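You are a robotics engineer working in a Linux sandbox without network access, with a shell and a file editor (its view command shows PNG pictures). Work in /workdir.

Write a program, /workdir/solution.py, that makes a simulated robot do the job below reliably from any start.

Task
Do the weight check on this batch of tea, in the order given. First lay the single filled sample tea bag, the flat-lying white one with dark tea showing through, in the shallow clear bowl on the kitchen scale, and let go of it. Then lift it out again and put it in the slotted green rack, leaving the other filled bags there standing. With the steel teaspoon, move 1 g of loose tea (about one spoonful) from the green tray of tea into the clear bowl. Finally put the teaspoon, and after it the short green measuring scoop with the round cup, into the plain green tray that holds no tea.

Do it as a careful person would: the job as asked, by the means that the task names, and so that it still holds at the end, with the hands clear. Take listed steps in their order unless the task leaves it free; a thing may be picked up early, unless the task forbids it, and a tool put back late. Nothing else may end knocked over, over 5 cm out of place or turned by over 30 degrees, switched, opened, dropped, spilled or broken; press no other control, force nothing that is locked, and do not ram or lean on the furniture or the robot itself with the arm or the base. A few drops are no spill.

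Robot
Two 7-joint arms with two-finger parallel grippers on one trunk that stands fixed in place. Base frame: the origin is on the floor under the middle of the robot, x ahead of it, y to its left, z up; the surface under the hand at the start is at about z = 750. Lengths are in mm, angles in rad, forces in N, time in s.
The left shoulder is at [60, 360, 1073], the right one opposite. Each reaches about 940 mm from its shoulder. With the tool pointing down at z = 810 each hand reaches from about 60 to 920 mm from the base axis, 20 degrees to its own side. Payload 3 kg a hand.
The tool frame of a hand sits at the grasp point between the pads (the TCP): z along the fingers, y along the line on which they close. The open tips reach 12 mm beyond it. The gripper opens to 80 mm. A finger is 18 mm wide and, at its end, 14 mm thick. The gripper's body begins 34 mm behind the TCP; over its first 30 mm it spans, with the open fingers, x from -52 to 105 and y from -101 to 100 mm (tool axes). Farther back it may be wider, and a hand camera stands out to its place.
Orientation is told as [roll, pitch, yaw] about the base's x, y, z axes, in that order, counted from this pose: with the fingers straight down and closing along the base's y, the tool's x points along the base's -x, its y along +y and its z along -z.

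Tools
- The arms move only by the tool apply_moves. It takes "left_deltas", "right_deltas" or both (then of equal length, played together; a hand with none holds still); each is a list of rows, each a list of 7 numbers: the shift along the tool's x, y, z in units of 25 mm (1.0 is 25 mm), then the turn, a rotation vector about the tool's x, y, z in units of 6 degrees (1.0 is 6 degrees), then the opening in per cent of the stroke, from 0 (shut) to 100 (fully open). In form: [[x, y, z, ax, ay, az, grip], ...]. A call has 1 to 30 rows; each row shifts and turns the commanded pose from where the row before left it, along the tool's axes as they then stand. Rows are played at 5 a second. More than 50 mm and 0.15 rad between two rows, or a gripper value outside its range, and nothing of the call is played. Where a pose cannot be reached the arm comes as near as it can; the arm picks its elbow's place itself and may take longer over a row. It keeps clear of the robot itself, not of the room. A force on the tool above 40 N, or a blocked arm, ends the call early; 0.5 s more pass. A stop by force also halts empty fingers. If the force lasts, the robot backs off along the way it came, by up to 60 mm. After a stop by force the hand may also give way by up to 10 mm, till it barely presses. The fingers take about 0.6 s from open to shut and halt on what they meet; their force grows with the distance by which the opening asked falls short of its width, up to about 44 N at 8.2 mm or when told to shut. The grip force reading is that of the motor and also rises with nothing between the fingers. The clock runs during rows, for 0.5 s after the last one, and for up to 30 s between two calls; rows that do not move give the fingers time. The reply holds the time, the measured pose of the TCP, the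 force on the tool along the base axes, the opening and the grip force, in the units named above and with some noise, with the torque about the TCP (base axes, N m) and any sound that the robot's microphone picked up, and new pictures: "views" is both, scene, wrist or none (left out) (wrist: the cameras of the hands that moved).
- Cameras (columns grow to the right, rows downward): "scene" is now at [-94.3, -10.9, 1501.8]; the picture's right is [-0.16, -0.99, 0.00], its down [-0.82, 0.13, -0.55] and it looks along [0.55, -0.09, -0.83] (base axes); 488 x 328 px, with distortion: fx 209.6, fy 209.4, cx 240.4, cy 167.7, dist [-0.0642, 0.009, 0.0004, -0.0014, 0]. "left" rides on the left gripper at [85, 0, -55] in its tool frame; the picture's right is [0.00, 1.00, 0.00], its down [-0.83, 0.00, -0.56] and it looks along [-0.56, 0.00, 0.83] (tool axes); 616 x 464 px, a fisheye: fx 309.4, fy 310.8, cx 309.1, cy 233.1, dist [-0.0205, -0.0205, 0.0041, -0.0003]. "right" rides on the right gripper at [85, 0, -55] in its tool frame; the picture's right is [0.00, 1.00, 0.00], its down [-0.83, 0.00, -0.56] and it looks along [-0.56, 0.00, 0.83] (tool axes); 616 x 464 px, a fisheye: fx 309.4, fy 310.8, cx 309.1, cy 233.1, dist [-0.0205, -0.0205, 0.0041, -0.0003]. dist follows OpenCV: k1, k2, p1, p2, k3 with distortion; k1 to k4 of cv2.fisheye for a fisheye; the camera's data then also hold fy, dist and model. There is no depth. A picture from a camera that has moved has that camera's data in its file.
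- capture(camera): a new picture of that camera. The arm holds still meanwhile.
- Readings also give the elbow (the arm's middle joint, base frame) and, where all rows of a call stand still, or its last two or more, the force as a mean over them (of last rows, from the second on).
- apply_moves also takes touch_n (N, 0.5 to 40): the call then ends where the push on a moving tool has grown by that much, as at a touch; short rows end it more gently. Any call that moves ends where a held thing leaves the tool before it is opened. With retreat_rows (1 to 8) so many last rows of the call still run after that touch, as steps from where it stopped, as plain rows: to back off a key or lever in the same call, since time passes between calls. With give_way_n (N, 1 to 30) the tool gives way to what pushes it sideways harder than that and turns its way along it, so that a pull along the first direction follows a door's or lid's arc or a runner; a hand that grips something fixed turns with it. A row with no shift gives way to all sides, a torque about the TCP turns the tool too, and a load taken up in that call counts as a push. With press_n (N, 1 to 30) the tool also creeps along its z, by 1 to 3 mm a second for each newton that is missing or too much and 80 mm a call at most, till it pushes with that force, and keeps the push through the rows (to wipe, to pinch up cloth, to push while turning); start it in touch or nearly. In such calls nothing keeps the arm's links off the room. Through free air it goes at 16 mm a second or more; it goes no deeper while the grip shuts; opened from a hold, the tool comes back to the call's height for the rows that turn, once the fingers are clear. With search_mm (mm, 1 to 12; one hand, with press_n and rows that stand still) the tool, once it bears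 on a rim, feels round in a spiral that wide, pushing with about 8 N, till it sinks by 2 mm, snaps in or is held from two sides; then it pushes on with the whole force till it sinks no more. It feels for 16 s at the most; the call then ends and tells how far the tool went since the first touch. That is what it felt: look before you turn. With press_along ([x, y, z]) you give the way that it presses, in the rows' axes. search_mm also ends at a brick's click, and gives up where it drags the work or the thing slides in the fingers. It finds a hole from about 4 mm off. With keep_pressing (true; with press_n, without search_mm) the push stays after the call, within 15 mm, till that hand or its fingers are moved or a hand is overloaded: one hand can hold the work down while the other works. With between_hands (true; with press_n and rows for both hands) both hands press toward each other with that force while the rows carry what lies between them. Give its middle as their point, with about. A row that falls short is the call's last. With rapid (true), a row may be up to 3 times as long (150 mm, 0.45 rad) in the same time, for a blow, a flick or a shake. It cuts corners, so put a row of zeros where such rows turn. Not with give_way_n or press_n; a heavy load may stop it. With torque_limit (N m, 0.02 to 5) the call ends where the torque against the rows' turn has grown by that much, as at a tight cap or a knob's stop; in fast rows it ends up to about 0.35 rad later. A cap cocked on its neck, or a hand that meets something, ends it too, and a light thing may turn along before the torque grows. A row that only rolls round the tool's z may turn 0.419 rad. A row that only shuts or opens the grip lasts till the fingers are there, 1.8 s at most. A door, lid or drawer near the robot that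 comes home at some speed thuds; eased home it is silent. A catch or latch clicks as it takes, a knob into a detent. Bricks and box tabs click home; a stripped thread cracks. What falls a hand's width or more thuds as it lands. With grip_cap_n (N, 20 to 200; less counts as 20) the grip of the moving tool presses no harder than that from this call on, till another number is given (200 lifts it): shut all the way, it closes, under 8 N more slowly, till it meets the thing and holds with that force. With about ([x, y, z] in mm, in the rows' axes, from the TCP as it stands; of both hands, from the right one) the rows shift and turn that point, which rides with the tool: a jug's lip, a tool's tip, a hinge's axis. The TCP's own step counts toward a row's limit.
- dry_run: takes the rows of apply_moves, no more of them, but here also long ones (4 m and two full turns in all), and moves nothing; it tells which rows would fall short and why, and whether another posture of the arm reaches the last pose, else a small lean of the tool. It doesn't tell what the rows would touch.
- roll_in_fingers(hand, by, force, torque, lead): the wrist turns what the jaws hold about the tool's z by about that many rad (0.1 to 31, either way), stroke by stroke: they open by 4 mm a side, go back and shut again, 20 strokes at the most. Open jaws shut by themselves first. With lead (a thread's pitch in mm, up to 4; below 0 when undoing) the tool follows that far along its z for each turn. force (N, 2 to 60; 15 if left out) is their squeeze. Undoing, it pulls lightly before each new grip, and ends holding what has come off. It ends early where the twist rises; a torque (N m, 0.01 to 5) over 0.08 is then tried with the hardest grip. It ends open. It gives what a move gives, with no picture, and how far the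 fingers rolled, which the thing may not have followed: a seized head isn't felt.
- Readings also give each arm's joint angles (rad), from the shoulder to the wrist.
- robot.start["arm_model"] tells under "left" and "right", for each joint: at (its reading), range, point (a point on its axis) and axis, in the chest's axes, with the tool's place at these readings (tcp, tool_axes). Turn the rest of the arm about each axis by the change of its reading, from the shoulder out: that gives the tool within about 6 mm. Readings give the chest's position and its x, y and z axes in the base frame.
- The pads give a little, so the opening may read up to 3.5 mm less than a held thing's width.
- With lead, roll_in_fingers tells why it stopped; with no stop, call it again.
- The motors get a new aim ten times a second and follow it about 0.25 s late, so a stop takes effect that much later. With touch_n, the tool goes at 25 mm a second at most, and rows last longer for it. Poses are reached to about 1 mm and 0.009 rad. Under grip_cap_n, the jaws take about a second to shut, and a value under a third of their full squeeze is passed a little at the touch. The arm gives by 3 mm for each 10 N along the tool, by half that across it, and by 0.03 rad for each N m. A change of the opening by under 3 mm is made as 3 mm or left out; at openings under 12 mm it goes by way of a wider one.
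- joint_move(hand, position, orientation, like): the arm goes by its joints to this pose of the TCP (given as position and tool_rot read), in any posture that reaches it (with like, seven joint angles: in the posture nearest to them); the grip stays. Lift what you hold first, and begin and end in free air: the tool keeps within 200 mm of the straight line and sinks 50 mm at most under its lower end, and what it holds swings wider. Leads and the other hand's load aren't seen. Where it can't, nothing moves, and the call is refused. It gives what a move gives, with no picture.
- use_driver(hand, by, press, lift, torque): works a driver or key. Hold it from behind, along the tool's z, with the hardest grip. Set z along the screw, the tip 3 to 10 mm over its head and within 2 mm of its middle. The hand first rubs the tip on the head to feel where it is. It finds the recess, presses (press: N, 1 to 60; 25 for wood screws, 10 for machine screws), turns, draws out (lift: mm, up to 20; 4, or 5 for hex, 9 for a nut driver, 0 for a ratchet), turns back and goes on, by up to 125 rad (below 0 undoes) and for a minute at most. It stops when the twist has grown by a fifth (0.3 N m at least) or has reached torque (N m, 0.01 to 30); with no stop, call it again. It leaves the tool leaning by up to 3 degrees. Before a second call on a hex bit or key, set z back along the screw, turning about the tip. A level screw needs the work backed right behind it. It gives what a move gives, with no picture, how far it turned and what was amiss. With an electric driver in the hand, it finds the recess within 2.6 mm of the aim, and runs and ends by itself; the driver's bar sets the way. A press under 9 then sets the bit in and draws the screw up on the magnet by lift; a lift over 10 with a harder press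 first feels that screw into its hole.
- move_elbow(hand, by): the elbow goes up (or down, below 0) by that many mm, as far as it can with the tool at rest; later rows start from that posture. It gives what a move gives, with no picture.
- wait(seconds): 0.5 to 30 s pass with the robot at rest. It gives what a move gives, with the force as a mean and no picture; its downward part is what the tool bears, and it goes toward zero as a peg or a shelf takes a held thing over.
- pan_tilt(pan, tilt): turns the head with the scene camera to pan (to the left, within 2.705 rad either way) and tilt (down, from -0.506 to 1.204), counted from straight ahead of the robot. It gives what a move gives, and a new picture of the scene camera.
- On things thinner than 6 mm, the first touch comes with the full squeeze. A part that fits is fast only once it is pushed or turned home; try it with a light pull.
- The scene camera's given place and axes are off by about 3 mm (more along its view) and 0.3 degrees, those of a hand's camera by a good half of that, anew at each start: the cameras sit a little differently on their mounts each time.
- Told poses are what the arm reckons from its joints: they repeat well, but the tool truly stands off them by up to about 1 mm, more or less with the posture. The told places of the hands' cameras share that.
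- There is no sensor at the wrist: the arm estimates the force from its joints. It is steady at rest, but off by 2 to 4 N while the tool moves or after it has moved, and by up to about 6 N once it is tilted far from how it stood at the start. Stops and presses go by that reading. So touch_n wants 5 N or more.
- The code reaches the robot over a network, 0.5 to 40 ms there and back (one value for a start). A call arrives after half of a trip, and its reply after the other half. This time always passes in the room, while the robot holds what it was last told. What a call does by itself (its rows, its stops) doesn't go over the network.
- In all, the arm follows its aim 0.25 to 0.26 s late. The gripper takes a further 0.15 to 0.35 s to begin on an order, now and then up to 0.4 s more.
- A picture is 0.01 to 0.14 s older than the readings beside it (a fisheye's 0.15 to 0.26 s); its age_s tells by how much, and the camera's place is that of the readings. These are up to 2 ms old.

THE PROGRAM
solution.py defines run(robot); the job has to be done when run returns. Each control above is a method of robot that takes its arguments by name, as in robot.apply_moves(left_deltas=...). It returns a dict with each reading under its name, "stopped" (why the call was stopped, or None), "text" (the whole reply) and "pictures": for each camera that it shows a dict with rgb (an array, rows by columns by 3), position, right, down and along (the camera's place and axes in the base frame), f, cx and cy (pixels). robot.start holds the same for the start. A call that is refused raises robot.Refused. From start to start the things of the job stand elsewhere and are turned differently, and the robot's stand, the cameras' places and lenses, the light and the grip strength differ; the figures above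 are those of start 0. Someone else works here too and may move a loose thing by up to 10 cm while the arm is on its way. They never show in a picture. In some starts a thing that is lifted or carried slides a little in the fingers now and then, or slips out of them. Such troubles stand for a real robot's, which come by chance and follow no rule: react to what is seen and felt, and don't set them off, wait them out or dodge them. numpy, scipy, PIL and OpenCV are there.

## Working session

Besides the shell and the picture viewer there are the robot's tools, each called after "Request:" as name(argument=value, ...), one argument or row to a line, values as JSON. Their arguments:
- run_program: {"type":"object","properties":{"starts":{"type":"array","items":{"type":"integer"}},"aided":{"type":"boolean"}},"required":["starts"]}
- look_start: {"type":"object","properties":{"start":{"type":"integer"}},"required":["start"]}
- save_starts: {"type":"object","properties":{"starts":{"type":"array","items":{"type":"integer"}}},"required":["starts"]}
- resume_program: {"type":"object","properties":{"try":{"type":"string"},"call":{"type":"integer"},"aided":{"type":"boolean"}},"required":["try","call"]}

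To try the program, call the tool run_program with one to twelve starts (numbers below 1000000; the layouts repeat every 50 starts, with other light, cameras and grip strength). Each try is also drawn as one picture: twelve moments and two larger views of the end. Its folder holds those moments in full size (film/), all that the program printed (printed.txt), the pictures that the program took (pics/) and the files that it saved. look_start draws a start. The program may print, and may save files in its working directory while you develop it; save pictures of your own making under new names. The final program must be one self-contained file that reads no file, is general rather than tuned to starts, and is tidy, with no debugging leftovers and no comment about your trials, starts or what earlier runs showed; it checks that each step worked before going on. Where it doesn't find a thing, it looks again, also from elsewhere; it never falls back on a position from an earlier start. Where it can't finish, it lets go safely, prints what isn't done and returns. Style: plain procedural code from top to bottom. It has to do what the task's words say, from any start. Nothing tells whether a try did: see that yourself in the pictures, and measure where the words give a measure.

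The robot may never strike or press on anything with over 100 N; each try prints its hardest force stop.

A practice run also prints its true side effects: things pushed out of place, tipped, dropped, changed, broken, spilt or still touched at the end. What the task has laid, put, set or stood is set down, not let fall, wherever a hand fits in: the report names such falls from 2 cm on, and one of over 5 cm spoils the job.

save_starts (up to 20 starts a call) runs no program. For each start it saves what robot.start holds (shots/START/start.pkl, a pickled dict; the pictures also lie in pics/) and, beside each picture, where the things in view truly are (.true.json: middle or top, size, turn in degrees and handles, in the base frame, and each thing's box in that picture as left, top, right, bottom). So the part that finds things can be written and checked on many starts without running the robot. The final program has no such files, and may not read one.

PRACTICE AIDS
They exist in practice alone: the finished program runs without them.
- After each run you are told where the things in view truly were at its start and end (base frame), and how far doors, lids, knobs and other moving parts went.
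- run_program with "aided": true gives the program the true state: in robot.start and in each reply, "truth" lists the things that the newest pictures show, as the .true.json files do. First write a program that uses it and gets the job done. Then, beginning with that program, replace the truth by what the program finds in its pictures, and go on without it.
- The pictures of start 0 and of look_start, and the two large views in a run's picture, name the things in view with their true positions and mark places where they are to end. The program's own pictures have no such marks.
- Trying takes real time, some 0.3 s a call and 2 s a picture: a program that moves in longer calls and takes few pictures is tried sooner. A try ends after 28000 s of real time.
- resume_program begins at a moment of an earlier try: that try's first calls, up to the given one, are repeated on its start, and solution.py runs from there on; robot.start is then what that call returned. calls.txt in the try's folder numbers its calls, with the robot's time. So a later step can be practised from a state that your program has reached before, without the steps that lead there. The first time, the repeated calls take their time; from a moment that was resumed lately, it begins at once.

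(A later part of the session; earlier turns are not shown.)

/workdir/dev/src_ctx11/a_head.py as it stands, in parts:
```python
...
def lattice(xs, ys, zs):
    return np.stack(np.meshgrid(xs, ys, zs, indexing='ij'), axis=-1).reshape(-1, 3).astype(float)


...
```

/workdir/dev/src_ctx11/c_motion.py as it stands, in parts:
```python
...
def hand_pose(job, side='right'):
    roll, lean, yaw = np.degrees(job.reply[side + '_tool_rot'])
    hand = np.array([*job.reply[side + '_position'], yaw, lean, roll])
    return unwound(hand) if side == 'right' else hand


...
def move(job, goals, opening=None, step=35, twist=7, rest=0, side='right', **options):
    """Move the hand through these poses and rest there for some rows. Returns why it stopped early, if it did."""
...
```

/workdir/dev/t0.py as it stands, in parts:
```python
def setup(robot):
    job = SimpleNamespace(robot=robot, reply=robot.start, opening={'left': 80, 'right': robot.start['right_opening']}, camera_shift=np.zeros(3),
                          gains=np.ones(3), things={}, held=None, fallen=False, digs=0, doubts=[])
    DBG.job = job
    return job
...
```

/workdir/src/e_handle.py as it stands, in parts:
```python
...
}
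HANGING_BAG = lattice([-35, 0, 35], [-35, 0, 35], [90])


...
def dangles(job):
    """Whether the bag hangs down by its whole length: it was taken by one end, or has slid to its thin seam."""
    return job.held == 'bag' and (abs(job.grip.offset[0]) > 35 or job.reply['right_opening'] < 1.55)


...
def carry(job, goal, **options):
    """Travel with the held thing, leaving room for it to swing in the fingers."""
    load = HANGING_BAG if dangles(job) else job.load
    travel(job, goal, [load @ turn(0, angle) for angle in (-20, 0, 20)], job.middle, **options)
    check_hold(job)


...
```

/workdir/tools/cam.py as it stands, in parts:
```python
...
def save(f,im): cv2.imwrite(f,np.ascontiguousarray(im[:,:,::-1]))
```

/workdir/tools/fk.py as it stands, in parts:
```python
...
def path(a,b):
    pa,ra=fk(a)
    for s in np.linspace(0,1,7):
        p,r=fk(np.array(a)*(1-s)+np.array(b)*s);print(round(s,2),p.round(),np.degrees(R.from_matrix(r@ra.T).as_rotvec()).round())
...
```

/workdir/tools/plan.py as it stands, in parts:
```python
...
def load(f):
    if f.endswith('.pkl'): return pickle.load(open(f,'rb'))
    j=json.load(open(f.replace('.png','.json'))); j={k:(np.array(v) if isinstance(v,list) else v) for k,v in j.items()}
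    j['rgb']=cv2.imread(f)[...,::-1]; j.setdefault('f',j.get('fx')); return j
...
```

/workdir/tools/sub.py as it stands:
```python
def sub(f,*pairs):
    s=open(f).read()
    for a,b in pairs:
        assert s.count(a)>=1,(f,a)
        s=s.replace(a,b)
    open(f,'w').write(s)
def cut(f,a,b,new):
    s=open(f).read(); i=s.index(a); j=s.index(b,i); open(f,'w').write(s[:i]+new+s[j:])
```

```bash
cd /workdir; cat src/f_steps.py
```

```text
# ---------------------------------------------------------------- the tea bag

def take_bag(job, *choices):
    """Pinch the bag with the first of these grips that there is room for, or else fetch it out by one end."""
    if job.things['bag'][2] == TABLE or lies_in(job, 'bag', 'bowl') or lies_in(job, 'bag', 'rack'):
        for ways in choices:
            if choose_grip(job, 'bag', ways):
                return pick_up(job, 'bag', ways)
    pick_up(job, 'bag', BAG_CORNER_GRIPS)
    raise Mishap('the bag has to be laid flat first')


def put_in_bowl(job):
    """Lay the held bag in the bowl, turned so that there is room to take it again the way the rack needs it."""
    def can_be_taken(yaw):
        pose = np.array([*job.things['bowl'][:2], ground(job.things, job.things['bowl'][:3]), yaw])
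        return any(fits(job.things, hand_for(pose, grip), grip.opening) for grip in BAG_GRIPS_FOR_RACK[:12])

    good = {yaw for yaw in range(0, 360, 15) if can_be_taken(yaw)}
    yaws = [yaw for yaw in good if {(yaw - 15) % 360, (yaw + 15) % 360} <= good] or range(0, 360, 15)
    put_in(job, 'bowl', [(0, 0)], [job.grip.spin + yaw for yaw in yaws], (job.grip.lean,))


def lay_bag_in_bowl(job):
    locate(job, 'bowl')
    if not is_put_in(job, 'bag', 'bowl', BAG_GRIPS):
        take_bag(job, BAG_GRIPS)
        put_in_bowl(job)


def put_bag_in_rack(job):
    """The bag is laid crosswise on the strip of floor in front of the standing bags."""
    for kind in ('rack', 'bowl'):
        locate(job, kind)
    if is_put_in(job, 'bag', 'rack', BAG_GRIPS_FOR_RACK):
        return
    take_bag(job, BAG_GRIPS_FOR_RACK, BAG_GRIPS)
    if abs(wrap(job.grip.spin)) != 90:
        put_in_bowl(job)
        pick_up(job, 'bag', BAG_GRIPS_FOR_RACK)
    put_in(job, 'rack', [(0, -45), (0, -57), (0, -20)], (0,), (-10, -14, -18), (0, 5, 10))


# ---------------------------------------------------------------- the teaspoon

SPOON_TIP = np.array([70.0, 0.0, 7.5])
# How far the spoon may have slid, drooped and rolled in the fingers.
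SLIP_FOR_SPOONING = (6.5, 10, 13.5)
SLIP_FOR_CARRYING = (9, 25, 25)


def park_spoon(job):
    """Lay the held spoon on the table in front of the trays, pointing at them: there is room for every grip."""
    height = job.source[2] - job.origin[2] + TABLE + 1
    lean, roll = job.source[4] + np.clip(job.droop, -10, 15), job.source[5]
    for ahead, yaw, place in itertools.product((73, 51), (0, 20, -20), bare_places(job)):
        pose = np.array([*(place + [ahead, 0, 0] - turn(yaw) @ SPOON_TIP)[:2], TABLE, yaw])
        hand = unwound([0, 0, height, pose[3] + job.grip.spin, lean, roll])
        hand[:2] = (pose - pose_of_held(job, hand))[:2]
        bare = ground(job.things, placed(pose, SPOON_OUTLINE), 15).max() == TABLE
        if bare and fits(job.things, raised(hand, 4), 18) and fits(job.things, hand_for(pose, SPOON_GRIP), 50):
            return set_down(job, hand)
    set_down(job, job.source)


def roll_of_spoon(job):
    """How far the spoon lies rolled, seen from the side: 180 if it is upside down."""
    pose = job.things['spoon']
    yaw = wrap(pose[3] + 90, 180)
    travel(job, hand_with_camera_at(pose[:3] + turn(yaw) @ [-130, 0, 150], yaw, -10), opening=80)
    picture = look(job)
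    if sharpen(picture, 'upturned spoon', pose)[1] > sharpen(picture, 'spoon', pose)[1] + 0.15:
        return 180
    return max(SPOON_ROLLS, key=lambda roll: sharpen(picture, ('spoon', roll), pose)[1])


def turn_spoon_over(job):
    """Gripped askew, the flat handle tips onto its side in the fingers. Rolling the hand back does the rest."""
    pick_up(job, 'spoon', SPOON_TURNING_GRIPS)
    job.source = raised(job.source, 6) * [1, 1, 1, 1, 1, -1]
    park_spoon(job)


def take_spoon(job):
    """Pick the spoon up by its handle, with the camera over its bowl.

    The flat handle is held by its edges and tips over if it is held askew, so the hand rolls the way the spoon lies.
    If it lies upside down, or there is no room for that grip, it is first laid the way the grip needs it.
    """
    for _ in range(5):
        locate(job, 'spoon')
        roll = roll_of_spoon(job)
        if roll == 180:
            if choose_grip(job, 'spoon', SPOON_TURNING_GRIPS):
                turn_spoon_over(job)
            else:
                drag(job, 'spoon', SPOON_DRAGS, [(-45, 0)])
        elif choose_grip(job, 'spoon', SPOON_GRIPS[-int(roll / 12)]):
            pick_up(job, 'spoon', SPOON_GRIPS[-int(roll / 12)])
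            job.grip, job.tip = SPOON_GRIP, in_tool(SPOON_GRIP, SPOON_TIP)
            return
        elif choose_grip(job, 'spoon', SPOON_NECK_GRIPS):
            pick_up(job, 'spoon', SPOON_NECK_GRIPS)
            park_spoon(job)
        else:
            drag(job, 'spoon', SPOON_DRAGS, [(-45, 0)])
    raise Mishap('the spoon cannot be laid ready for the grip')


def spoon_hand(job, tip, yaw, tilt):
    """The hand's pose that has the spoon's tip at this place, the spoon pointing along yaw and tilted tip down.

    Where the arm is too short for that, the hand rolls toward the shoulder.
    """
    def rolled(roll):
        angles = [yaw + 180, job.grip.lean + job.droop - tilt, roll]
        return unwound([*(tip - axes(*angles) @ job.tip), *angles])

    side = min((-1, 1), key=lambda roll: stretch(rolled(roll)))
    return next((hand for hand in map(rolled, side * np.arange(0, 25, 2)) if stretch(hand) < 708), rolled(0))


def measure_spoon(job):
    """See over the bare table how far the empty spoon has slid, drooped and rolled in the fingers."""
    _, rim, weights = edge('red', SPOON_OUTLINE[np.r_[-13:0, 0:12]], 1, (0.4, 1, 1.8), (0.4, 1, 1.8))

    def slipped(slip, points):
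        slide, droop, roll, swing, aside = slip
        pivot, rotation = np.array([-15, 0, 7]), turn(0, droop - 8) @ turn(swing, 0, roll) @ turn(0, 8)
        return in_tool(job.grip, (points + [slide, 0, 0] - pivot) @ rotation.T + pivot + [0, aside, 0])

    for place in bare_places(job)[:3]:
        carry(job, spoon_hand(job, place + [64, 0, 72], 0, 0))
        picture, hand = look(job), hand_pose(job)

        def misfit(slip):
            return weights @ sample(picture, picture['maps']['red'], carried(hand, slipped(slip, rim)))

        def settled(roll):
            rough = min(itertools.product(range(-24, 25, 2), range(-12, 41, 4), [roll], [-roll / 8], [0]), key=misfit)
            simplex = rough + np.vstack([np.zeros(5), np.diag([1, 2, 5, 1, 1])])
            return minimize(misfit, rough, method='Nelder-Mead', options={'initial_simplex': simplex, 'xatol': 0.1})

        best = min(map(settled, (-16, 0, 16)), key=lambda result: result.fun)
        if best.fun < -0.7:
            job.tip, job.droop = slipped(best.x, SPOON_TIP), best.x[1]
            job.middle, job.load = slipped(best.x, np.zeros(3)), slipped(best.x, UNDERSIDE['spoon'])
            return best.x[:3] + [0, 0, 2.5]
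    return None


def hold_spoon(job, limits):
    """Have the spoon sit well in the fingers; lay it down and take it anew if it doesn't."""
    for _ in range(5):
        if not job.held:
            take_spoon(job)
        slip = measure_spoon(job) if job.reply['right_opening'] > 3.8 else None
        if slip is not None and np.all(np.abs(slip) < limits):
            return
        park_spoon(job)
    raise Mishap('the spoon does not sit well in the fingers')


# ---------------------------------------------------------------- the loose tea

# The leaves fall in small clumps. One of them shades about this many square mm of the bowl and weighs this much.
CLUMP_AREA = 40
CLUMP_GRAMS = 0.084
WANTED_GRAMS = 1.0
# Clumps come off the spoon several at a time, so no new spoonful is fetched for the sake of a single one.
ENOUGH_GRAMS = 0.9
# Heights of the spoon's tip over the table. They leave room for the spoon to droop.
CARRY_HEIGHT = 130
POUR_HEIGHT = 80
# Most of a spoonful has come off at the first tilt, and all of it at the second.
STEEP_TILT = 64
EMPTYING_TILT = 78


def count_clumps(picture, bowl):
    """Clumps of leaves in the bowl. Those that touch are counted by the light they take away, which blur keeps."""
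    steps = np.arange(-76, 76.1, 0.5)
    points = lattice(steps, steps, [0]).reshape(len(steps), len(steps), 3)
    radius = np.hypot(points[..., 0], points[..., 1])
    points[..., 2] = np.interp(radius, [45, 60, 70, 79], [37, 44, 55, 70])
    light = sample(picture, picture['rgb'].mean(axis=2).astype(np.float32), points + bowl[:3])
    blank = cv2.medianBlur(cv2.morphologyEx(light, cv2.MORPH_CLOSE, np.ones((61, 61))).astype(np.uint8), 21)
    _, blobs = cv2.connectedComponents(((light < 0.75 * blank) & (radius < 72)).astype(np.uint8))
    leaves = np.isin(blobs, blobs[(light < 0.5 * blank) & (blobs > 0)])
    _, groups = cv2.connectedComponents(cv2.dilate(leaves.astype(np.uint8), np.ones((7, 7))))
    leaves = groups > 0
    bare = (~leaves & (radius < 72)).astype(np.float32)
    blank = cv2.GaussianBlur(light * bare, (0, 0), 10)[leaves] / (cv2.GaussianBlur(bare, (0, 0), 10)[leaves] + 1e-9)
    areas = np.bincount(groups[leaves], 1 - (light[leaves] / blank) ** 2.2) / 4
    return sum(max(1, round(area / CLUMP_AREA)) for area in areas if area > 10)


def spoon_yaw(job):
    """The way the spoon points between the tray and the bowl: along the tray, as far as that is within easy reach."""
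    return np.clip(job.things['tea tray'][3], -60, 30)


def hover(job):
    """Hold the spoon level with the bowl in full view: over the tea tray, if that is close enough."""
    tray, bowl = job.things['tea tray'], job.things['bowl']
    x, y, _ = (bowl[:3] - tray[:3]) @ turn(tray[3])
    away = placed(tray, [np.clip(x, -100, 65), np.clip(y, -48, 48), 0]) - bowl[:3]
    tip = bowl[:3] + away * min(1, 170 / np.linalg.norm(away)) + turn(spoon_yaw(job)) @ [25, 0, CARRY_HEIGHT]
    carry(job, spoon_hand(job, tip, spoon_yaw(job), -8), step=25)


def weigh_by_eye(job):
    """Grams of tea in the bowl."""
    hover(job)
    picture = look(job)
    for kind in ('bowl', 'tea tray'):
        check_in_passing(job, picture, kind)
    return CLUMP_GRAMS * count_clumps(picture, sharpen(picture, 'bowl', job.things['bowl'])[0])


def plan_stroke(job, beside, reach):
    """Poses of the hand that push the spoon from the middle of the tray into the heap ahead and lift it out level.

    Where the tray is hard to reach, the spoon is held aslant, so that the hand has to roll as little as can be.
    """
    tray, options = job.things['tea tray'], []
    things = {**without(job.things, 'tea tray'), 'bare tea tray': tray}
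    stroke = [(33, 100, 0), (33, 57, 20), (33, 21, 20), (reach, 20.5, 12), (reach + 3, 52, 0), (reach, 90, -8),
              (reach - 40, CARRY_HEIGHT, -8)]
    for aside, slant in itertools.product({beside, beside / 2, 0}, range(-40, 41, 5)):
        hands = [spoon_hand(job, placed(tray, [along, aside, height]), tray[3] + slant, tilt)
                 for along, height, tilt in stroke]
        if all(fits(things, hand, 14) and headroom(things, carried(hand, job.load), 4) > 0 for hand in hands):
            options.append((max(abs(hand[5]) for hand in hands) + abs(slant) / 10 + abs(aside - beside), hands))
    if not options:
        raise Mishap('the tea cannot be reached')
    return min(options, key=lambda option: option[0])[1]


def dig(job, beside, reach):
    """Fetch a spoonful from this far beside the tray's middle line and this far along it."""
    job.digs += 1
    above, tilted, lowered, *scooping, lifted = plan_stroke(job, beside, reach)
    carry(job, above)
    job.laden = True
    move_freely(job, [tilted])
    move_freely(job, [lowered], step=12)
    move_freely(job, scooping, step=8, twist=3)
    move_freely(job, [lifted], step=22)
    check_hold(job)


def pour(job, place, yaw, tilt, dwell=0):
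    """Tilt the spoon this far with its tip over a place, stay so for some rows, and level it again."""
    level, tilted, tipped = (drawn_in(spoon_hand(job, place + UP * height, yaw, angle))
                             for height, angle in ((CARRY_HEIGHT, -8), (POUR_HEIGHT + 10, 14), (POUR_HEIGHT, tilt)))
    carry(job, level, step=25)
    move_freely(job, [tilted, *[tipped] * (dwell + 1), tilted, level], step=20)
    check_hold(job)


def empty_spoon(job):
    """Tip what is left on the spoon back into the tea tray."""
    tray, job.laden, options = job.things['tea tray'], False, []
    hover(job)
    for slant, along, beside in itertools.product(range(-90, 46, 15), (-55, -30, 20, 60), (0, -25, 25)):
        place, yaw = placed(tray, [along, beside, 0]), tray[3] + slant
        level = spoon_hand(job, place + UP * CARRY_HEIGHT, yaw, -8)
        tipped = spoon_hand(job, place + UP * POUR_HEIGHT, yaw, EMPTYING_TILT)
        if within_reach(level) and fits(job.things, tipped, 6):
            cost = abs(level[5]) + abs(tipped[5]) + (abs(slant) + abs(along + 30) + 3 * abs(beside)) / 10
            options.append((cost, tipped, place, yaw))
    best = cheapest(job, options)
    if not best:
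        raise Mishap('the spoon cannot be tipped over the tea tray')
    pour(job, *best[2:], EMPTYING_TILT, dwell=4)


def trickle(job, grams):
    """Dip the spoon over the bowl, a little more steeply each time, till there is enough or the spoon is empty.

    The handle tapers, so the opening tells when the spoon has slid too far in the fingers to go on.
    """
    tilt, snug, yaw = 12, job.reply['right_opening'], spoon_yaw(job)
    for spot_in_bowl in itertools.cycle([(-5, -16, 0), (-5, 14, 0), (-20, 0, 0)]):
        if grams >= WANTED_GRAMS or tilt == STEEP_TILT or abs(job.reply['right_opening'] - snug) > 0.7:
            return grams
        tilt = min(STEEP_TILT, tilt + max(4, 7 * (WANTED_GRAMS - grams)) * (2 if tilt < 30 else 1))
        pour(job, job.things['bowl'][:3] + turn(yaw) @ spot_in_bowl, yaw, tilt)
        grams = weigh_by_eye(job)


def dose_tea(job):
    """Fetch about as much as is missing till there is enough in the bowl: from three lanes, deeper with each round."""
    for kind in ('plain tray', 'bowl', 'tea tray'):
        locate(job, kind)
    hold_spoon(job, SLIP_FOR_SPOONING)
    grams = weigh_by_eye(job)
    while grams < ENOUGH_GRAMS:
        if job.digs == 15:
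            raise Mishap('the spoon brings up too little tea')
        beside, farthest = ((0, 77), (-30, 73), (30, 73))[job.digs % 3]
        dig(job, beside, min(55 + 35 * (WANTED_GRAMS - grams), farthest) + 6 * (job.digs // 3))
        grams = trickle(job, grams)
        empty_spoon(job)
        if grams < ENOUGH_GRAMS:
            hold_spoon(job, SLIP_FOR_SPOONING)
    print(f'tea in the bowl: about {grams:.2f} g')


# ---------------------------------------------------------------- tidying up

def stow_spoon(job):
    if not job.held:
        locate(job, 'plain tray')
        if is_put_in(job, 'spoon', 'plain tray', SPOON_GRIPS[0]):
            return
    hold_spoon(job, SLIP_FOR_CARRYING)
    put_in(job, 'plain tray', [(x, -28) for x in range(30, -41, -10)], (180,), np.arange(-16, 21, 2) + job.droop)


def draw_scoop_clear(job):
    """Slide the scoop out to the lane and along it, till there is ample room to take it."""
    outward, way = min(0, lane(job) - 20 - job.things['scoop'][0]), []
    for along in range(0, 241, 30):
        way.append((outward, along))
        if len(fitting(job, 'scoop', SCOOP_GRIPS, way[-1])) > 30:
            break
    drag(job, 'scoop', SCOOP_DRAGS, way)
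    locate(job, 'scoop')


def stow_scoop(job):
    locate(job, 'plain tray')
    if is_put_in(job, 'scoop', 'plain tray', SLANTED_SCOOP_GRIPS):
        return
    if job.things['scoop'][2] == TABLE and not choose_grip(job, 'scoop', SCOOP_GRIPS):
        draw_scoop_clear(job)
    pick_up(job, 'scoop', SCOOP_GRIPS if choose_grip(job, 'scoop', SCOOP_GRIPS) else SLANTED_SCOOP_GRIPS)
    leans = job.grip.lean + np.array([0, -5, 5, -10, 10])
    put_in(job, 'plain tray', [(-86, 0), (-76, 0), (-66, 0)], SCOOP_SPINS, leans)


# ---------------------------------------------------------------- the job

def new_job(robot):
    """All that the program knows while it works."""
    picture = robot.start['pictures']['right']
    return SimpleNamespace(
        robot=robot,
        reply=robot.start,                     # the newest readings
        opening={'left': 80, 'right': 80},     # the openings asked for
        gains=white_balance(picture) / exposure(picture),
        camera_shift=np.zeros(3),              # how far the hand camera sits off its given place
        things={},                             # poses of the things that are not in the hand
        held=None,                             # the thing in the hand,
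        grip=None,                             # how it was taken,
        source=None,                           # the hand's pose then,
        origin=None,                           # and its own pose then
        middle=None,                           # its middle in the tool's axes,
        load=None,                             # its underside,
        tip=None,                              # and the spoon's tip
        droop=0.0,                             # how far the spoon has drooped in the fingers
        laden=False,                           # whether there may be tea on the spoon
        fallen=False,                          # whether the thing last held has fallen
        digs=0,                                # spoonfuls fetched
        doubts=[])                             # containers that seemed to have been moved


def take_stock(job):
    move_freely(job, [[400, 480, 1080, 0, 0, 0]], side='left')
    survey(job, CONTAINERS + LOOSE)
    calibrate_camera(job)


def recover(job):
    """After a mishap: note where a lost thing will have fallen, get the hand clear, and lay down what it holds."""
    move(job, [], rest=2)
    if job.held and not holding(job):
        job.things[job.held] = pose_of_held(job, hand_pose(job))
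        job.held, job.fallen = None, True
        move(job, [], opening=job.grip.opening, rest=3)
    if hand_pose(job)[2] < TABLE + 120:
        move(job, [raised(hand_pose(job), 40)], step=15)
    unwind(job)
    if job.held == 'spoon':
        if job.laden:
            empty_spoon(job)
        park_spoon(job)
    elif dangles(job):
        set_down(job, spare_place(job))
    elif job.held:
        set_down(job, job.source)


def persist(job, step):
    """Try a step till it has worked, starting afresh from what is seen after each mishap. Three knocks end it."""
    knocks = 0
    for attempt in range(12):
        try:
            if attempt:
                recover(job)
            step(job)
            return True
        except (Mishap, job.robot.Refused) as mishap:
            print(f'{step.__name__}: {mishap}')
            knocks += 'force' in str(mishap) or 'blocked' in str(mishap)
            if knocks == 3:
                break
    return False


def withdraw(job):
    recover(job)
    travel(job, [450, -300, 1030, 0, 0, 0], opening=80)


def run(robot):
    job = new_job(robot)
    steps = [(take_stock, 'find the things'),
             (lay_bag_in_bowl, 'lay the sample bag in the bowl'),
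             (put_bag_in_rack, 'put the sample bag in the rack'),
             (dose_tea, 'spoon 1 g of tea into the bowl'),
             (stow_spoon, 'put the teaspoon in the plain tray'),
             (stow_scoop, 'put the scoop in the plain tray')]
    while steps and persist(job, steps[0][0]):
        steps.pop(0)
    persist(job, withdraw)
    print('not done: ' + '; '.join(text for _, text in steps) if steps else 'done')
```

```bash
cd /workdir; ls runs/082_start32/pics | head -70 | tr '\n' ' '; sed -n 60,125p runs/082_start32/calls.txt | tr '\n' ';'
```

```text
000_left.json 000_left.png 000_right.json 000_right.png 000_scene.json 000_scene.png 005_right.json 005_right.png 008_right.json 008_right.png 012_right.json 012_right.png 015_right.json 015_right.png 018_right.json 018_right.png 022_right.json 022_right.png 026_right.json 026_right.png 030_right.json 030_right.png 033_right.json 033_right.png 039_right.json 039_right.png 054_right.json 054_right.png 063_right.json 063_right.png 066_right.json 066_right.png 070_right.json 070_right.png 074_right.json 074_right.png 077_right.json 077_right.png 084_right.json 084_right.png 1001_right.json 1001_right.png 1004_right.json 1004_right.png 1007_right.json 1007_right.png 100_right.json 100_right.png 1010_right.json 1010_right.png 1013_right.json 1013_right.png 1017_right.json 1017_right.png 1020_right.json 1020_right.png 1023_right.json 1023_right.png 1026_right.json 1026_right.png 1029_right.json 1029_right.png 1032_right.json 1032_right.png 1035_right.json 1035_right.png 1039_right.json 1039_right.png 1042_right.json 1042_right.png 60 109.9 s apply_moves;61 110.0 s capture;62 110.9 s apply_moves;63 111.6 s apply_moves;64 111.7 s capture;65 112.5 s dry_run;66 112.5 s dry_run;67 119.1 s apply_moves;68 120.0 s move_elbow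;69 120.7 s apply_moves;70 120.8 s capture;71 122.3 s apply_moves;72 124.1 s apply_moves;73 126.4 s apply_moves;74 128.9 s apply_moves;75 130.0 s apply_moves;76 131.7 s apply_moves;77 131.8 s dry_run;78 133.9 s apply_moves;79 140.4 s apply_moves;80 141.3 s apply_moves;81 142.9 s apply_moves;82 143.6 s apply_moves;83 143.6 s capture;84 145.3 s apply_moves;85 147.1 s apply_moves;86 148.6 s apply_moves;87 149.9 s apply_moves;88 151.2 s apply_moves;89 151.9 s apply_moves;90 151.9 s capture;91 153.7 s apply_moves;92 154.4 s apply_moves;93 154.4 s capture;94 157.8 s apply_moves;95 159.3 s apply_moves;96 159.3 s capture;97 162.6 s apply_moves;98 163.3 s apply_moves;99 163.3 s capture;100 165.2 s apply_moves;101 165.9 s apply_moves;102 165.9 s capture;103 167.3 s apply_moves;104 168.0 s apply_moves;105 168.0 s capture;106 170.6 s apply_moves;107 171.3 s apply_moves;108 171.4 s capture;109 172.8 s apply_moves;110 173.5 s apply_moves;111 173.5 s capture;112 175.3 s apply_moves;113 176.1 s apply_moves;114 176.1 s capture;115 179.8 s apply_moves;116 180.5 s apply_moves;117 180.5 s capture;118 181.9 s apply_moves;119 182.6 s apply_moves;120 182.7 s capture;121 184.0 s apply_moves;122 184.8 s apply_moves;123 184.8 s capture;124 187.4 s apply_moves;125 188.1 s apply_moves;
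```

```bash
cd /workdir; ls runs/082_start32/pics/*.png | xargs -n1 basename | sort -n | sed -n 14,30p | tr '\n' ' '; python3 - <<'E'
from PIL import Image
import glob,os
fs=sorted(glob.glob('runs/082_start32/pics/*_right.png'),key=lambda f:int(os.path.basename(f).split('_')[0]))
fs=fs[12:24]
W,H=616,464
im=Image.new('RGB',(W*3,H*4))
for i,f in enumerate(fs):
    im.paste(Image.open(f),((i%3)*W,(i//3)*H)); print(f)
im=im.resize((int(W*3*0.8),int(H*4*0.8)))
im.save('view/a.png')
E
```

```text
054_right.png 063_right.png 066_right.png 070_right.png 074_right.png 077_right.png 084_right.png 100_right.png 108_right.png 111_right.png 115_right.png 118_right.png 121_right.png 125_right.png 128_right.png 131_right.png 134_right.png runs/082_start32/pics/063_right.png
runs/082_start32/pics/066_right.png
runs/082_start32/pics/070_right.png
runs/082_start32/pics/074_right.png
runs/082_start32/pics/077_right.png
runs/082_start32/pics/084_right.png
runs/082_start32/pics/100_right.png
runs/082_start32/pics/108_right.png
runs/082_start32/pics/111_right.png
runs/082_start32/pics/115_right.png
runs/082_start32/pics/118_right.png
runs/082_start32/pics/121_right.png
```

View /workdir/view/a.png

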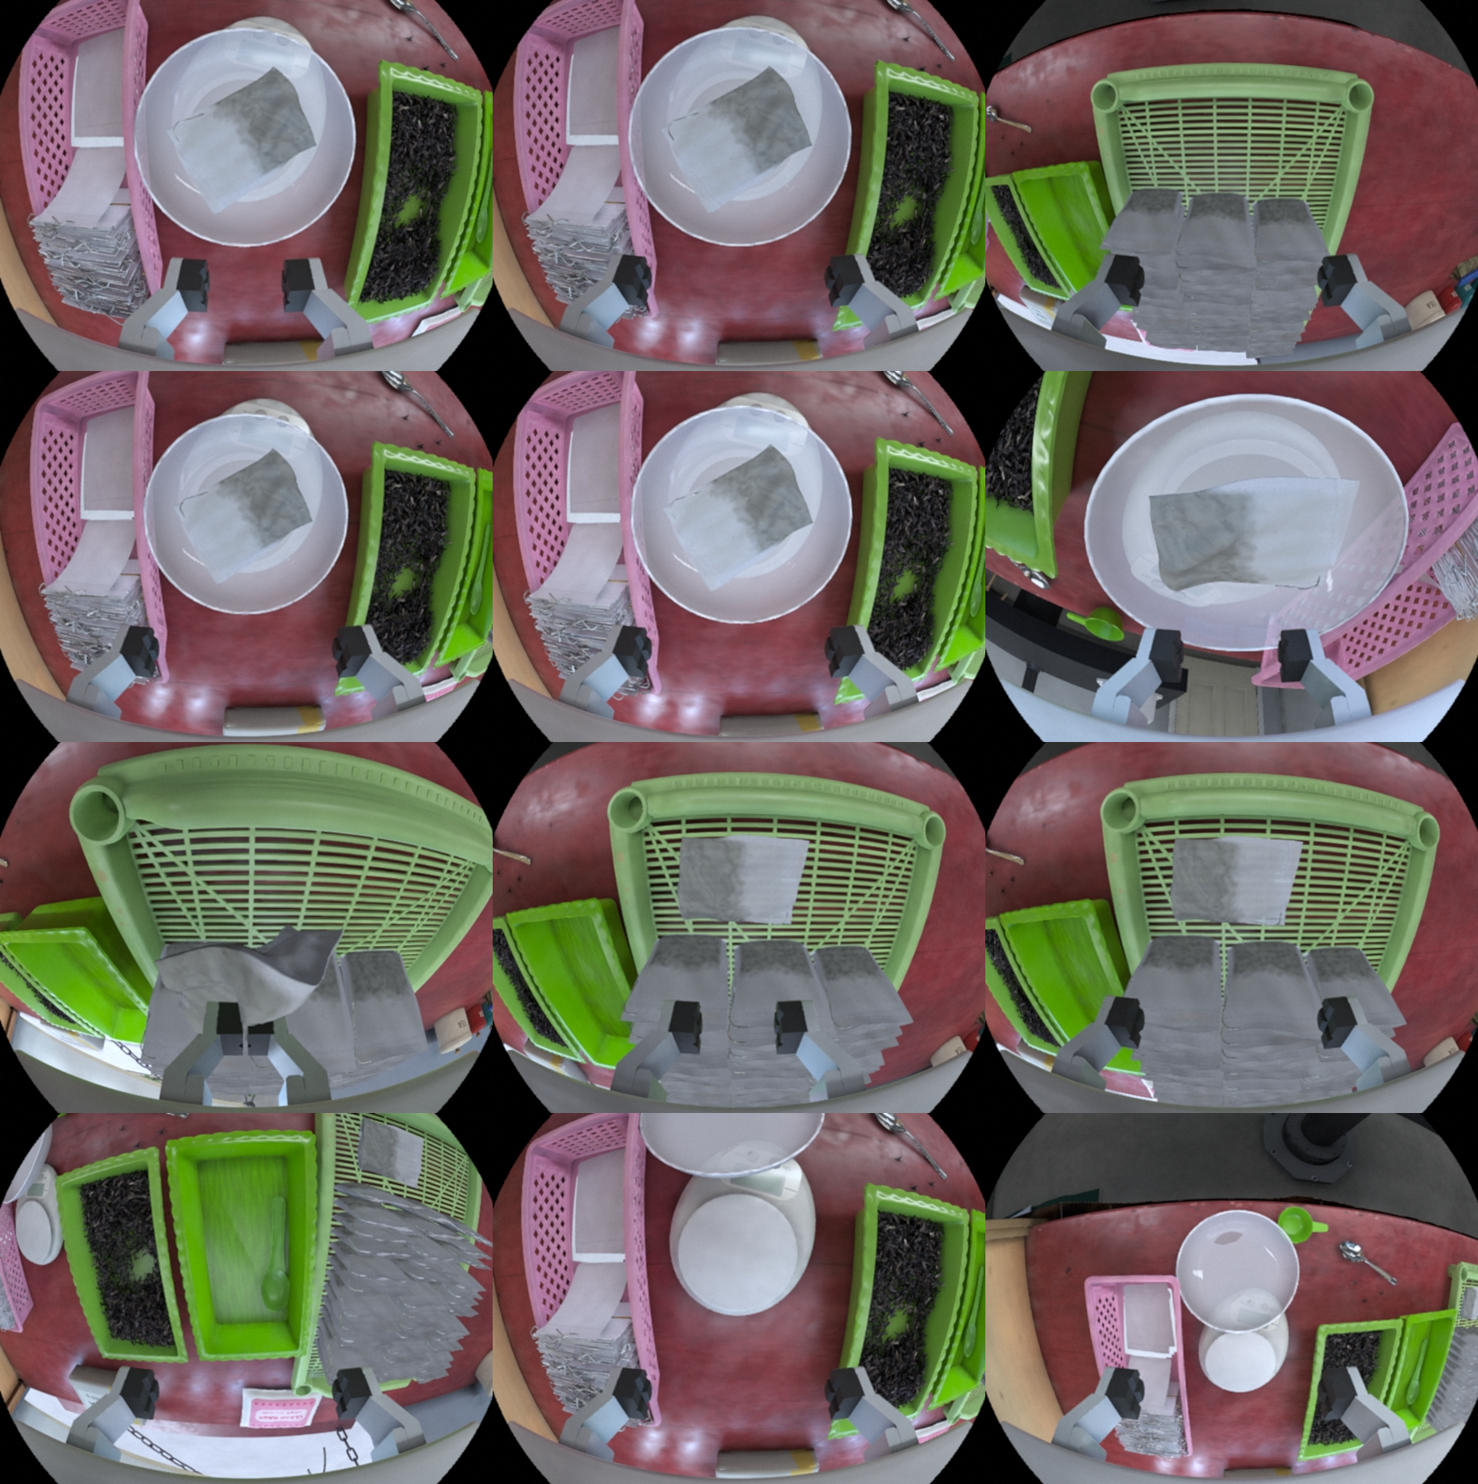

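```bash
cd /workdir; python3 - <<'E'
from PIL import Image
im=Image.open('runs/082_start32/film/03_134s.png'); print(im.size)
w,h=im.size
im.crop((int(w*0.35),int(h*0.2),int(w*0.75),int(h*0.65))).resize((1000,750),Image.LANCZOS).save('view/a.png')
E
cat dev/dbg.py; cat dev/t0.py; cat dev/t9.py; cat tools/build.sh
```

```text
(640, 400)


# ---- debugging wrapper (dev only)
import pickle, sys, functools
np.set_printoptions(precision=1, suppress=True, linewidth=200)
DBG = SimpleNamespace(n=0, truth=None, job=None, log=open('log.txt', 'w', buffering=1), depth=0)
NAME={'tea tray':'tea tray','plain tray':'bright green tray','rack':'slotted rack','basket':'pink basket','bowl':'weighing bowl','bag':'sample tea bag','spoon':'teaspoon','scoop':'measuring scoop'}
def log(*a):
    t = DBG.job.reply['t'] if DBG.job else 0
    print('%6.1f' % t, ' ' * DBG.depth, *a, file=DBG.log)
def truepose(k):
    for t in DBG.truth or []:
        if t['name']==NAME[k]:
            c=np.array([*t['centre'],t.get('yaw',0)],float)
            if k in('tea tray','plain tray','rack','basket','bowl'): c[3]+=90
            if k=='bag': c[3]-=90
            if k=='rack': c[0]-=163
            if k=='scoop': c[:3]=placed(c,[-11.7,0,0])
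            return c, t.get('tilt')
def look(job):
    DBG.job = job
    ease_arm(job)
    move(job, [], rest=1)
    r = job.robot.capture(camera='right'); picture = r['pictures']['right']
    DBG.n += 1; DBG.truth = r.get('truth')
    f = sys._getframe(1)
    picture = shifted_camera(picture, job.camera_shift)
    d = dict(picture); d['truth'] = DBG.truth; d['last'] = {k: v for k, v in job.reply.items() if k not in ('pictures', 'truth')}; d['side'] = 'right'
    d['things'] = dict(job.things); d['hand'] = hand_pose(job); d['shift'] = job.camera_shift; d['gains'] = job.gains
    pickle.dump(d, open(f'p{DBG.n:03d}_{f.f_code.co_name}.pkl', 'wb'))
    picture['maps'] = colour_maps(picture, job.gains, job.reply['right_opening'])
    return picture
def fmt(v):
    if isinstance(v, SimpleNamespace): return 'job' if hasattr(v, 'robot') else 'grip(%s spin %s lean %s roll %s)' % (v.offset, v.spin, v.lean, v.roll)
    if isinstance(v, dict): return 'pic'
    if callable(v): return v.__name__
    if isinstance(v, list) and v and isinstance(v[0], SimpleNamespace): return '..'
    if isinstance(v, str) and v.startswith('stopped'): return v[:70]
    if isinstance(v, (list, range)) and len(v) > 4 or isinstance(v, np.ndarray) and v.size > 6: return '..'
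    if isinstance(v, float): return '%.2f' % v
    if isinstance(v, tuple): return '(' + ' '.join(fmt(x) for x in v) + ')'
    return str(v)
def traced(name, after=None):
    fn = globals()[name]
    @functools.wraps(fn)
    def w(job, *a, **k):
        DBG.job = job; DBG.depth += 1
        try: r = fn(job, *a, **k)
        except Exception as e:
            DBG.depth -= 1; log(name, *map(fmt, a), '!!', repr(e)[:200]); raise
        DBG.depth -= 1
        extra = after(job, r, *a) if after else ''
        if extra is not None: log(name, *map(fmt, a), '->', fmt(r), extra)
        return r
    globals()[name] = w
def _spot(job, r, pic, kind, middle, reach):
    if reach > 200: return None
    t = truepose(kind)
    if not t: return 'p%d' % DBG.n
    e = r[0] - t[0]; e[3] = wrap(e[3]); return 'p%d err %s tilt %s' % (DBG.n, e[[0, 1, 3]], t[1])
def _state(job, r, *a): return 'hand %s open %.1f f %.0f elbow %s' % (hand_pose(job), job.reply['right_opening'], job.reply['right_finger_force'], np.array(job.reply['right_elbow']).round())
def _meas(job, r, *a):
    t = truepose('spoon'); h = hand_pose(job)
    if not t or r is None: return 'p%d' % DBG.n
    return 'p%d truetilt %s mytilt %.1f open %.1f' % (DBG.n, t[1], 20 + r[1] - h[4], job.reply['right_opening'])
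def _move(job, r, goals, *a):
    return None if not r else 'hand %s F %s open %.1f' % (hand_pose(job), job.reply['right_force'], job.reply['right_opening'])
traced('spot', _spot); traced('move', _move); traced('check_in_passing', lambda j, r, *a: None)
traced('survey', lambda j, r, *a: str({k: v.round().tolist() for k, v in j.things.items()}))
traced('calibrate_camera', lambda j, r: 'shift %s bowl err %s' % (j.camera_shift, truepose('bowl') and (j.things['bowl'] - truepose('bowl')[0])[:2]))
for n in ('pick_up', 'set_down', 'recover', 'approach'): traced(n, _state)
traced('measure_spoon', _meas); traced('weigh_by_eye', lambda j, r: 'clumps %.1f p%d' % (r / CLUMP_GRAMS, DBG.n))
traced('roll_of_spoon', lambda j, r: 'tilt %s' % (truepose('spoon') or [0, None])[1])
for n in ('drag', 'turn_spoon_over', 'choose_grip', 'choose_drop', 'dig', 'pour', 'park_spoon', 'persist'): traced(n)
traced('unwind', lambda j, r: 'joints %s hand %s' % (np.round(j.reply['right_joint angles'], 2).tolist(), hand_pose(j)))
traced('change_posture', lambda j, r, *a: 'joints %s hand %s' % (np.round(j.reply['right_joint angles'], 2).tolist(), hand_pose(j)))

def setup(robot):
    job = SimpleNamespace(robot=robot, reply=robot.start, opening={'left': 80, 'right': robot.start['right_opening']}, camera_shift=np.zeros(3),
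                          gains=np.ones(3), things={}, held=None, fallen=False, digs=0, doubts=[])
    DBG.job = job
    return job
def side_views(job):
    pose = job.things['spoon']
    for side in (90, -90):
        for lean in (-10,):
            yaw = pose[3] + side
            hand = unwound(hand_with_camera_at(pose[:3] + turn(yaw) @ [-130, 0, 150], yaw, lean))
            log('side view', hand, within_reach(hand))
            travel(job, hand, opening=80); look(job)

def run(robot):
    job = setup(robot)
    job.things = {k: np.array(v, float) for k, v in {'tea tray': [798.0, -81.0, 750.0, 2.0], 'plain tray': [792.0, 85.0, 750.0, 3.0], 'rack': [633.0, 310.0, 750.0, -1.0], 'basket': [749.0, -410.0, 750.0, -1.0], 'bowl': [728.0, -267.0, 750.0, 0.0], 'bag': [592.0, 116.0, 750.0, -182.0], 'scoop': [531.0, -203.0, 750.0, -22.0]}.items()}
    job.opening['right'] = 0
    job.held = 'spoon'; job.grip = SPOON_GRIP; job.tip = in_tool(SPOON_GRIP, SPOON_TIP); job.droop = 1.0
    job.middle, job.load = in_tool(SPOON_GRIP, [0, 0, 0]), in_tool(SPOON_GRIP, UNDERSIDE['spoon'])
    print(hand_pose(job), stretch(hand_pose(job)))
    tray = job.things['tea tray']
    for slant, along in ((0, -30), (0, -55), (-30, -30)):
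        place, yaw = placed(tray, [along, 0, 0]), tray[3] + slant
        tipped = spoon_hand(job, place + UP * POUR_HEIGHT, yaw, 68)
        rows = rows_along(hand_pose(job), [raised(tipped, 80), tipped], 0, 150, 30)
        print(tipped, stretch(tipped), stretch(raised(tipped, 80)), len(rows), job.robot.dry_run(right_deltas=rows)['text'][:600])
#!/bin/bash
# build.sh [dbg] [extra files]
cd /workdir; cat src/[a-f]_*.py > solution.py
if [ "$1" = dbg ]; then shift; cat dev/dbg.py "$@" >> solution.py; fi
python3 -m py_compile solution.py && wc -l solution.py
```

View /workdir/view/a.png

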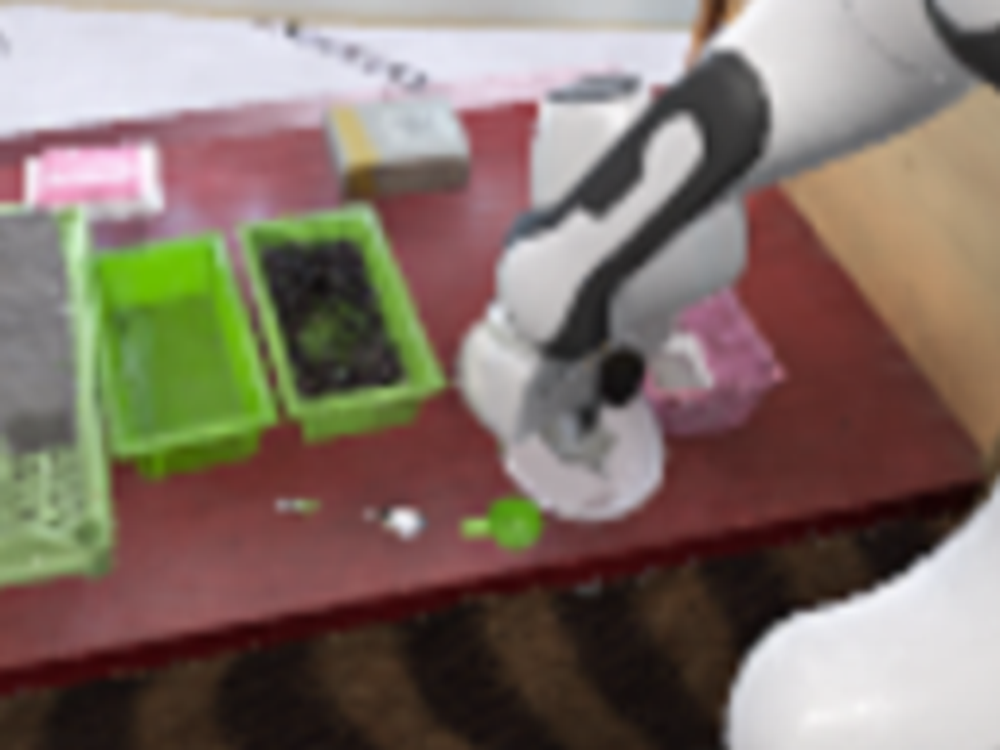

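```bash
cd /workdir; cat > dev/t10.py <<'E'

def run(robot):
    job = setup(robot)
    job.opening['right'] = 0
    def show(tag):
        r = robot.capture(camera='right'); r2 = robot.capture(camera='scene')
        seen = {}
        for t in (r.get('truth') or []) + (r2.get('truth') or []):
            if t['name'] in ('sample tea bag', 'weighing bowl'): seen[t['name']] = {k: v for k, v in t.items() if k not in ('box', 'name')}
        print(tag, hand_pose(job), job.reply['right_opening'], seen)
    show('start')
    h = hand_pose(job)
    for k in range(1, 6):
        move(job, [h + [-30 * k, 0, 0, 0, 0, 0]])
        show(k)
E
tools/build.sh dbg dev/t0.py dev/t10.py
```

```text
1402 solution.py
```

Request:
resume_program(
  try="082_start32",
  call=76,
  aided=true,
)

```text
start 32: the program ran to its end; ended at 137 s after 17 calls; force stops 0; side effects: sample bag is still touched; picture: runs/083_start32/film.png
truly, at the start (base frame, mm): sample tea bag middle [540.0, 17.0, 757.0], turned -90.0 degrees; weighing bowl middle [679.0, -364.0, 801.0], turned -90.0 degrees; slotted rack middle [751.0, 215.0, 781.0], turned -90.0 degrees; teaspoon middle [531.0, -151.0, 757.0], turned -115.0 degrees; tea tray middle [752.0, -180.0, 780.0], turned -89.0 degrees; bright green tray middle [741.0, -14.0, 780.0], turned -87.0 degrees; measuring scoop middle [478.0, -278.0, 763.0], turned 88.0 degrees; kitchen scale middle [656.0, -358.0, 766.0], turned -105.0 degrees; empty tea bag middle [627.0, -507.0, 758.0]
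truly, at the end (base frame, mm): sample tea bag middle [524.0, -361.0, 842.0]; weighing bowl middle [556.0, -371.0, 782.0], turned -73.0 degrees; slotted rack middle [751.0, 215.0, 781.0], turned -90.0 degrees; teaspoon middle [531.0, -151.0, 757.0], turned -115.0 degrees; tea tray middle [752.0, -180.0, 780.0], turned -89.0 degrees; bright green tray middle [741.0, -14.0, 780.0], turned -87.0 degrees; measuring scoop middle [478.0, -278.0, 763.0], turned 88.0 degrees; tare button middle [589.0, -351.0, 772.0], slid to -0.0 (shut 0.0, open 2.0); power button middle [595.0, -331.0, 772.0], slid to -0.0 (shut 0.0, open 2.0); kitchen scale middle [656.0, -358.0, 766.0], turned -105.0 degrees; empty tea bag middle [626.0, -502.0, 756.0]; empty tea bag middle [617.0, -509.0, 754.0]; empty tea bag middle [627.0, -507.0, 758.0]; empty tea bag middle [634.0, -513.0, 756.0]; empty tea bag middle [637.0, -517.0, 757.0]; pink basket middle [697.0, -513.0, 786.0], turned -91.0 degrees
truly, parts that move: power button slides from 0 (shut) to 2 (open) mm: -0 at the start, -0 to -0 on the way, -0 at the end; tare button slides from 0 (shut) to 2 (open) mm: -0 at the start, -0 to -0 on the way, -0 at the end
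start [ 673.  -355.8  862.5  205.7   -9.8    0. ] 2.0 {'sample tea bag': {'centre': [673.0, -361.0, 843.0], 'corners': [[708.0, -396.0, 831.0], [684.0, -316.0, 854.0], [629.0, -349.0, 853.0], [646.0, -384.0, 812.0]], 'top_z': 865.0}, 'weighing bowl': {'centre': [679.0, -364.0, 801.0], 'size': [159.0, 159.0, 38.0], 'yaw': -90.0, 'tilt': 0, 'foot_top_z': [782.0, 820.0]}}
1 [ 643.4 -357.1  861.8  205.7   -9.8    0.1] 2.0 {'sample tea bag': {'centre': [643.0, -362.0, 842.0], 'corners': [[677.0, -398.0, 831.0], [654.0, -318.0, 853.0], [599.0, -350.0, 852.0], [616.0, -384.0, 811.0]], 'top_z': 863.0}, 'weighing bowl': {'centre': [679.0, -364.0, 801.0], 'size': [159.0, 159.0, 38.0], 'yaw': -90.0, 'tilt': 0, 'foot_top_z': [782.0, 820.0]}}
2 [ 612.3 -355.2  862.3  205.7   -9.8    0. ] 2.0 {'sample tea bag': {'centre': [612.0, -360.0, 843.0], 'corners': [[646.0, -397.0, 832.0], [624.0, -315.0, 853.0], [568.0, -348.0, 852.0], [585.0, -381.0, 812.0]], 'top_z': 864.0}, 'weighing bowl': {'centre': [654.0, -364.0, 801.0], 'size': [159.0, 159.0, 38.0], 'yaw': -89.0, 'tilt': 0, 'foot_top_z': [782.0, 820.0]}}
3 [ 583.7 -356.   862.9  205.6   -9.8    0. ] 2.0 {'sample tea bag': {'centre': [584.0, -361.0, 843.0], 'corners': [[618.0, -398.0, 833.0], [596.0, -316.0, 853.0], [540.0, -349.0, 852.0], [616.0, -399.0, 835.0]], 'top_z': 863.0}, 'weighing bowl': {'centre': [556.0, -371.0, 782.0], 'size': [159.0, 159.0, 38.0], 'yaw': -73.0, 'tilt': 18, 'foot_top_z': [738.0, 827.0]}}
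4 [ 552.7 -355.5  862.8  205.7   -9.8    0. ] 2.0 {'sample tea bag': {'centre': [553.0, -360.0, 843.0], 'corners': [[588.0, -396.0, 834.0], [566.0, -315.0, 853.0], [509.0, -348.0, 852.0], [528.0, -383.0, 812.0]], 'top_z': 864.0}, 'weighing bowl': {'centre': [556.0, -371.0, 782.0], 'size': [159.0, 159.0, 38.0], 'yaw': -73.0, 'tilt': 18, 'foot_top_z': [738.0, 827.0]}}
5 [ 523.  -356.2  862.2  205.6   -9.8    0. ] 2.0 {'sample tea bag': {'centre': [524.0, -361.0, 842.0], 'corners': [[559.0, -397.0, 833.0], [536.0, -316.0, 852.0], [479.0, -348.0, 851.0], [498.0, -384.0, 811.0]], 'top_z': 863.0}, 'weighing bowl': {'centre': [556.0, -371.0, 782.0], 'size': [159.0, 159.0, 38.0], 'yaw': -73.0, 'tilt': 18, 'foot_top_z': [738.0, 827.0]}}
```

```bash
cd /workdir; python3 - <<'E'
import glob,pickle,numpy as np
rows=[]
for f in sorted(glob.glob('runs/0[5-8]*/p*_put_in.pkl')):
    try: d=pickle.load(open(f,'rb'))
    except Exception as e: continue
    if 'bag' in d['things'] or not d['truth']: continue
    for t in d['truth']:
        if t['name']=='sample tea bag' and 'corners' in t:
            c=np.array(t['corners']); h=d['hand']
            rel=c-h[:3]
            if np.linalg.norm(np.array(t['centre'])-h[:3])<80:
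                rows.append((-rel[:,2].min(), np.hypot(rel[:,0],rel[:,1]).max(), d['last']['right_opening'], h[2], f))
a=np.array([r[:4] for r in rows]); print(len(a))
print(np.percentile(a[:,0],[0,10,50,75,90,95,99,100])); print(np.percentile(a[:,1],[0,10,50,75,90,95,99,100]))
for r in sorted(rows,reverse=True)[:25]: print('%.0f %.0f %.1f %.0f %s'%r)
E
```

```text
110
[ 1.9   10.3   14.8   17.675 22.95  25.1   33.446 37.   ]
[53.61949272 58.20207741 66.91439928 88.71714736 90.67391197 92.30541587
 93.2661388  93.33622019]
37 62 2.0 870 runs/078_start351/p018_put_in.pkl
34 61 2.0 868 runs/080_start67/p018_put_in.pkl
33 60 2.0 868 runs/052_start254/p018_put_in.pkl
31 62 2.0 867 runs/081_start423/p018_put_in.pkl
26 54 1.9 868 runs/075_start72/p018_put_in.pkl
25 62 2.0 868 runs/081_start427/p026_put_in.pkl
25 60 2.0 869 runs/052_start312/p018_put_in.pkl
25 57 2.0 867 runs/081_start459/p018_put_in.pkl
25 64 1.8 868 runs/075_start70/p020_put_in.pkl
24 65 2.0 868 runs/075_start73/p018_put_in.pkl
23 61 2.0 868 runs/078_start364/p018_put_in.pkl
23 62 1.9 868 runs/073_start27/p026_put_in.pkl
22 60 1.9 867 runs/069_start307/p018_put_in.pkl
22 59 2.0 868 runs/081_start455/p018_put_in.pkl
22 58 2.0 870 runs/078_start371/p018_put_in.pkl
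22 58 1.9 869 runs/078_start277/p026_put_in.pkl
21 65 2.0 876 runs/052_start251/p018_put_in.pkl
21 63 2.1 868 runs/069_start311/p022_put_in.pkl
20 64 1.9 867 runs/069_start316/p018_put_in.pkl
20 60 1.9 868 runs/081_start429/p018_put_in.pkl
20 63 1.9 876 runs/069_start311/p018_put_in.pkl
19 91 4.8 876 runs/075_start177/p019_put_in.pkl
19 58 2.0 868 runs/069_start418/p018_put_in.pkl
18 89 1.8 876 runs/081_start424/p011_put_in.pkl
18 60 1.9 868 runs/052_start255/p018_put_in.pkl
```

```bash
cd /workdir; python3 - <<'E'
import sys; sys.path.insert(0,'tools')
from sub import sub
sub('src/e_handle.py',
("""HANGING_BAG = lattice([-35, 0, 35], [-35, 0, 35], [90])
""","""# How far down a bag may reach from the fingers: with a corner when it is pinched, and when it hangs by one end.
PINCHED_BAG = lattice([0], [-25, 0, 25], [48])
HANGING_BAG = lattice([-35, 0, 35], [-35, 0, 35], [90])
"""),
("""    load = HANGING_BAG if dangles(job) else job.load
""","""    load = HANGING_BAG if dangles(job) else PINCHED_BAG if job.held == 'bag' else job.load
"""))
E
tools/build.sh dbg
```

```text
1375 solution.py
```

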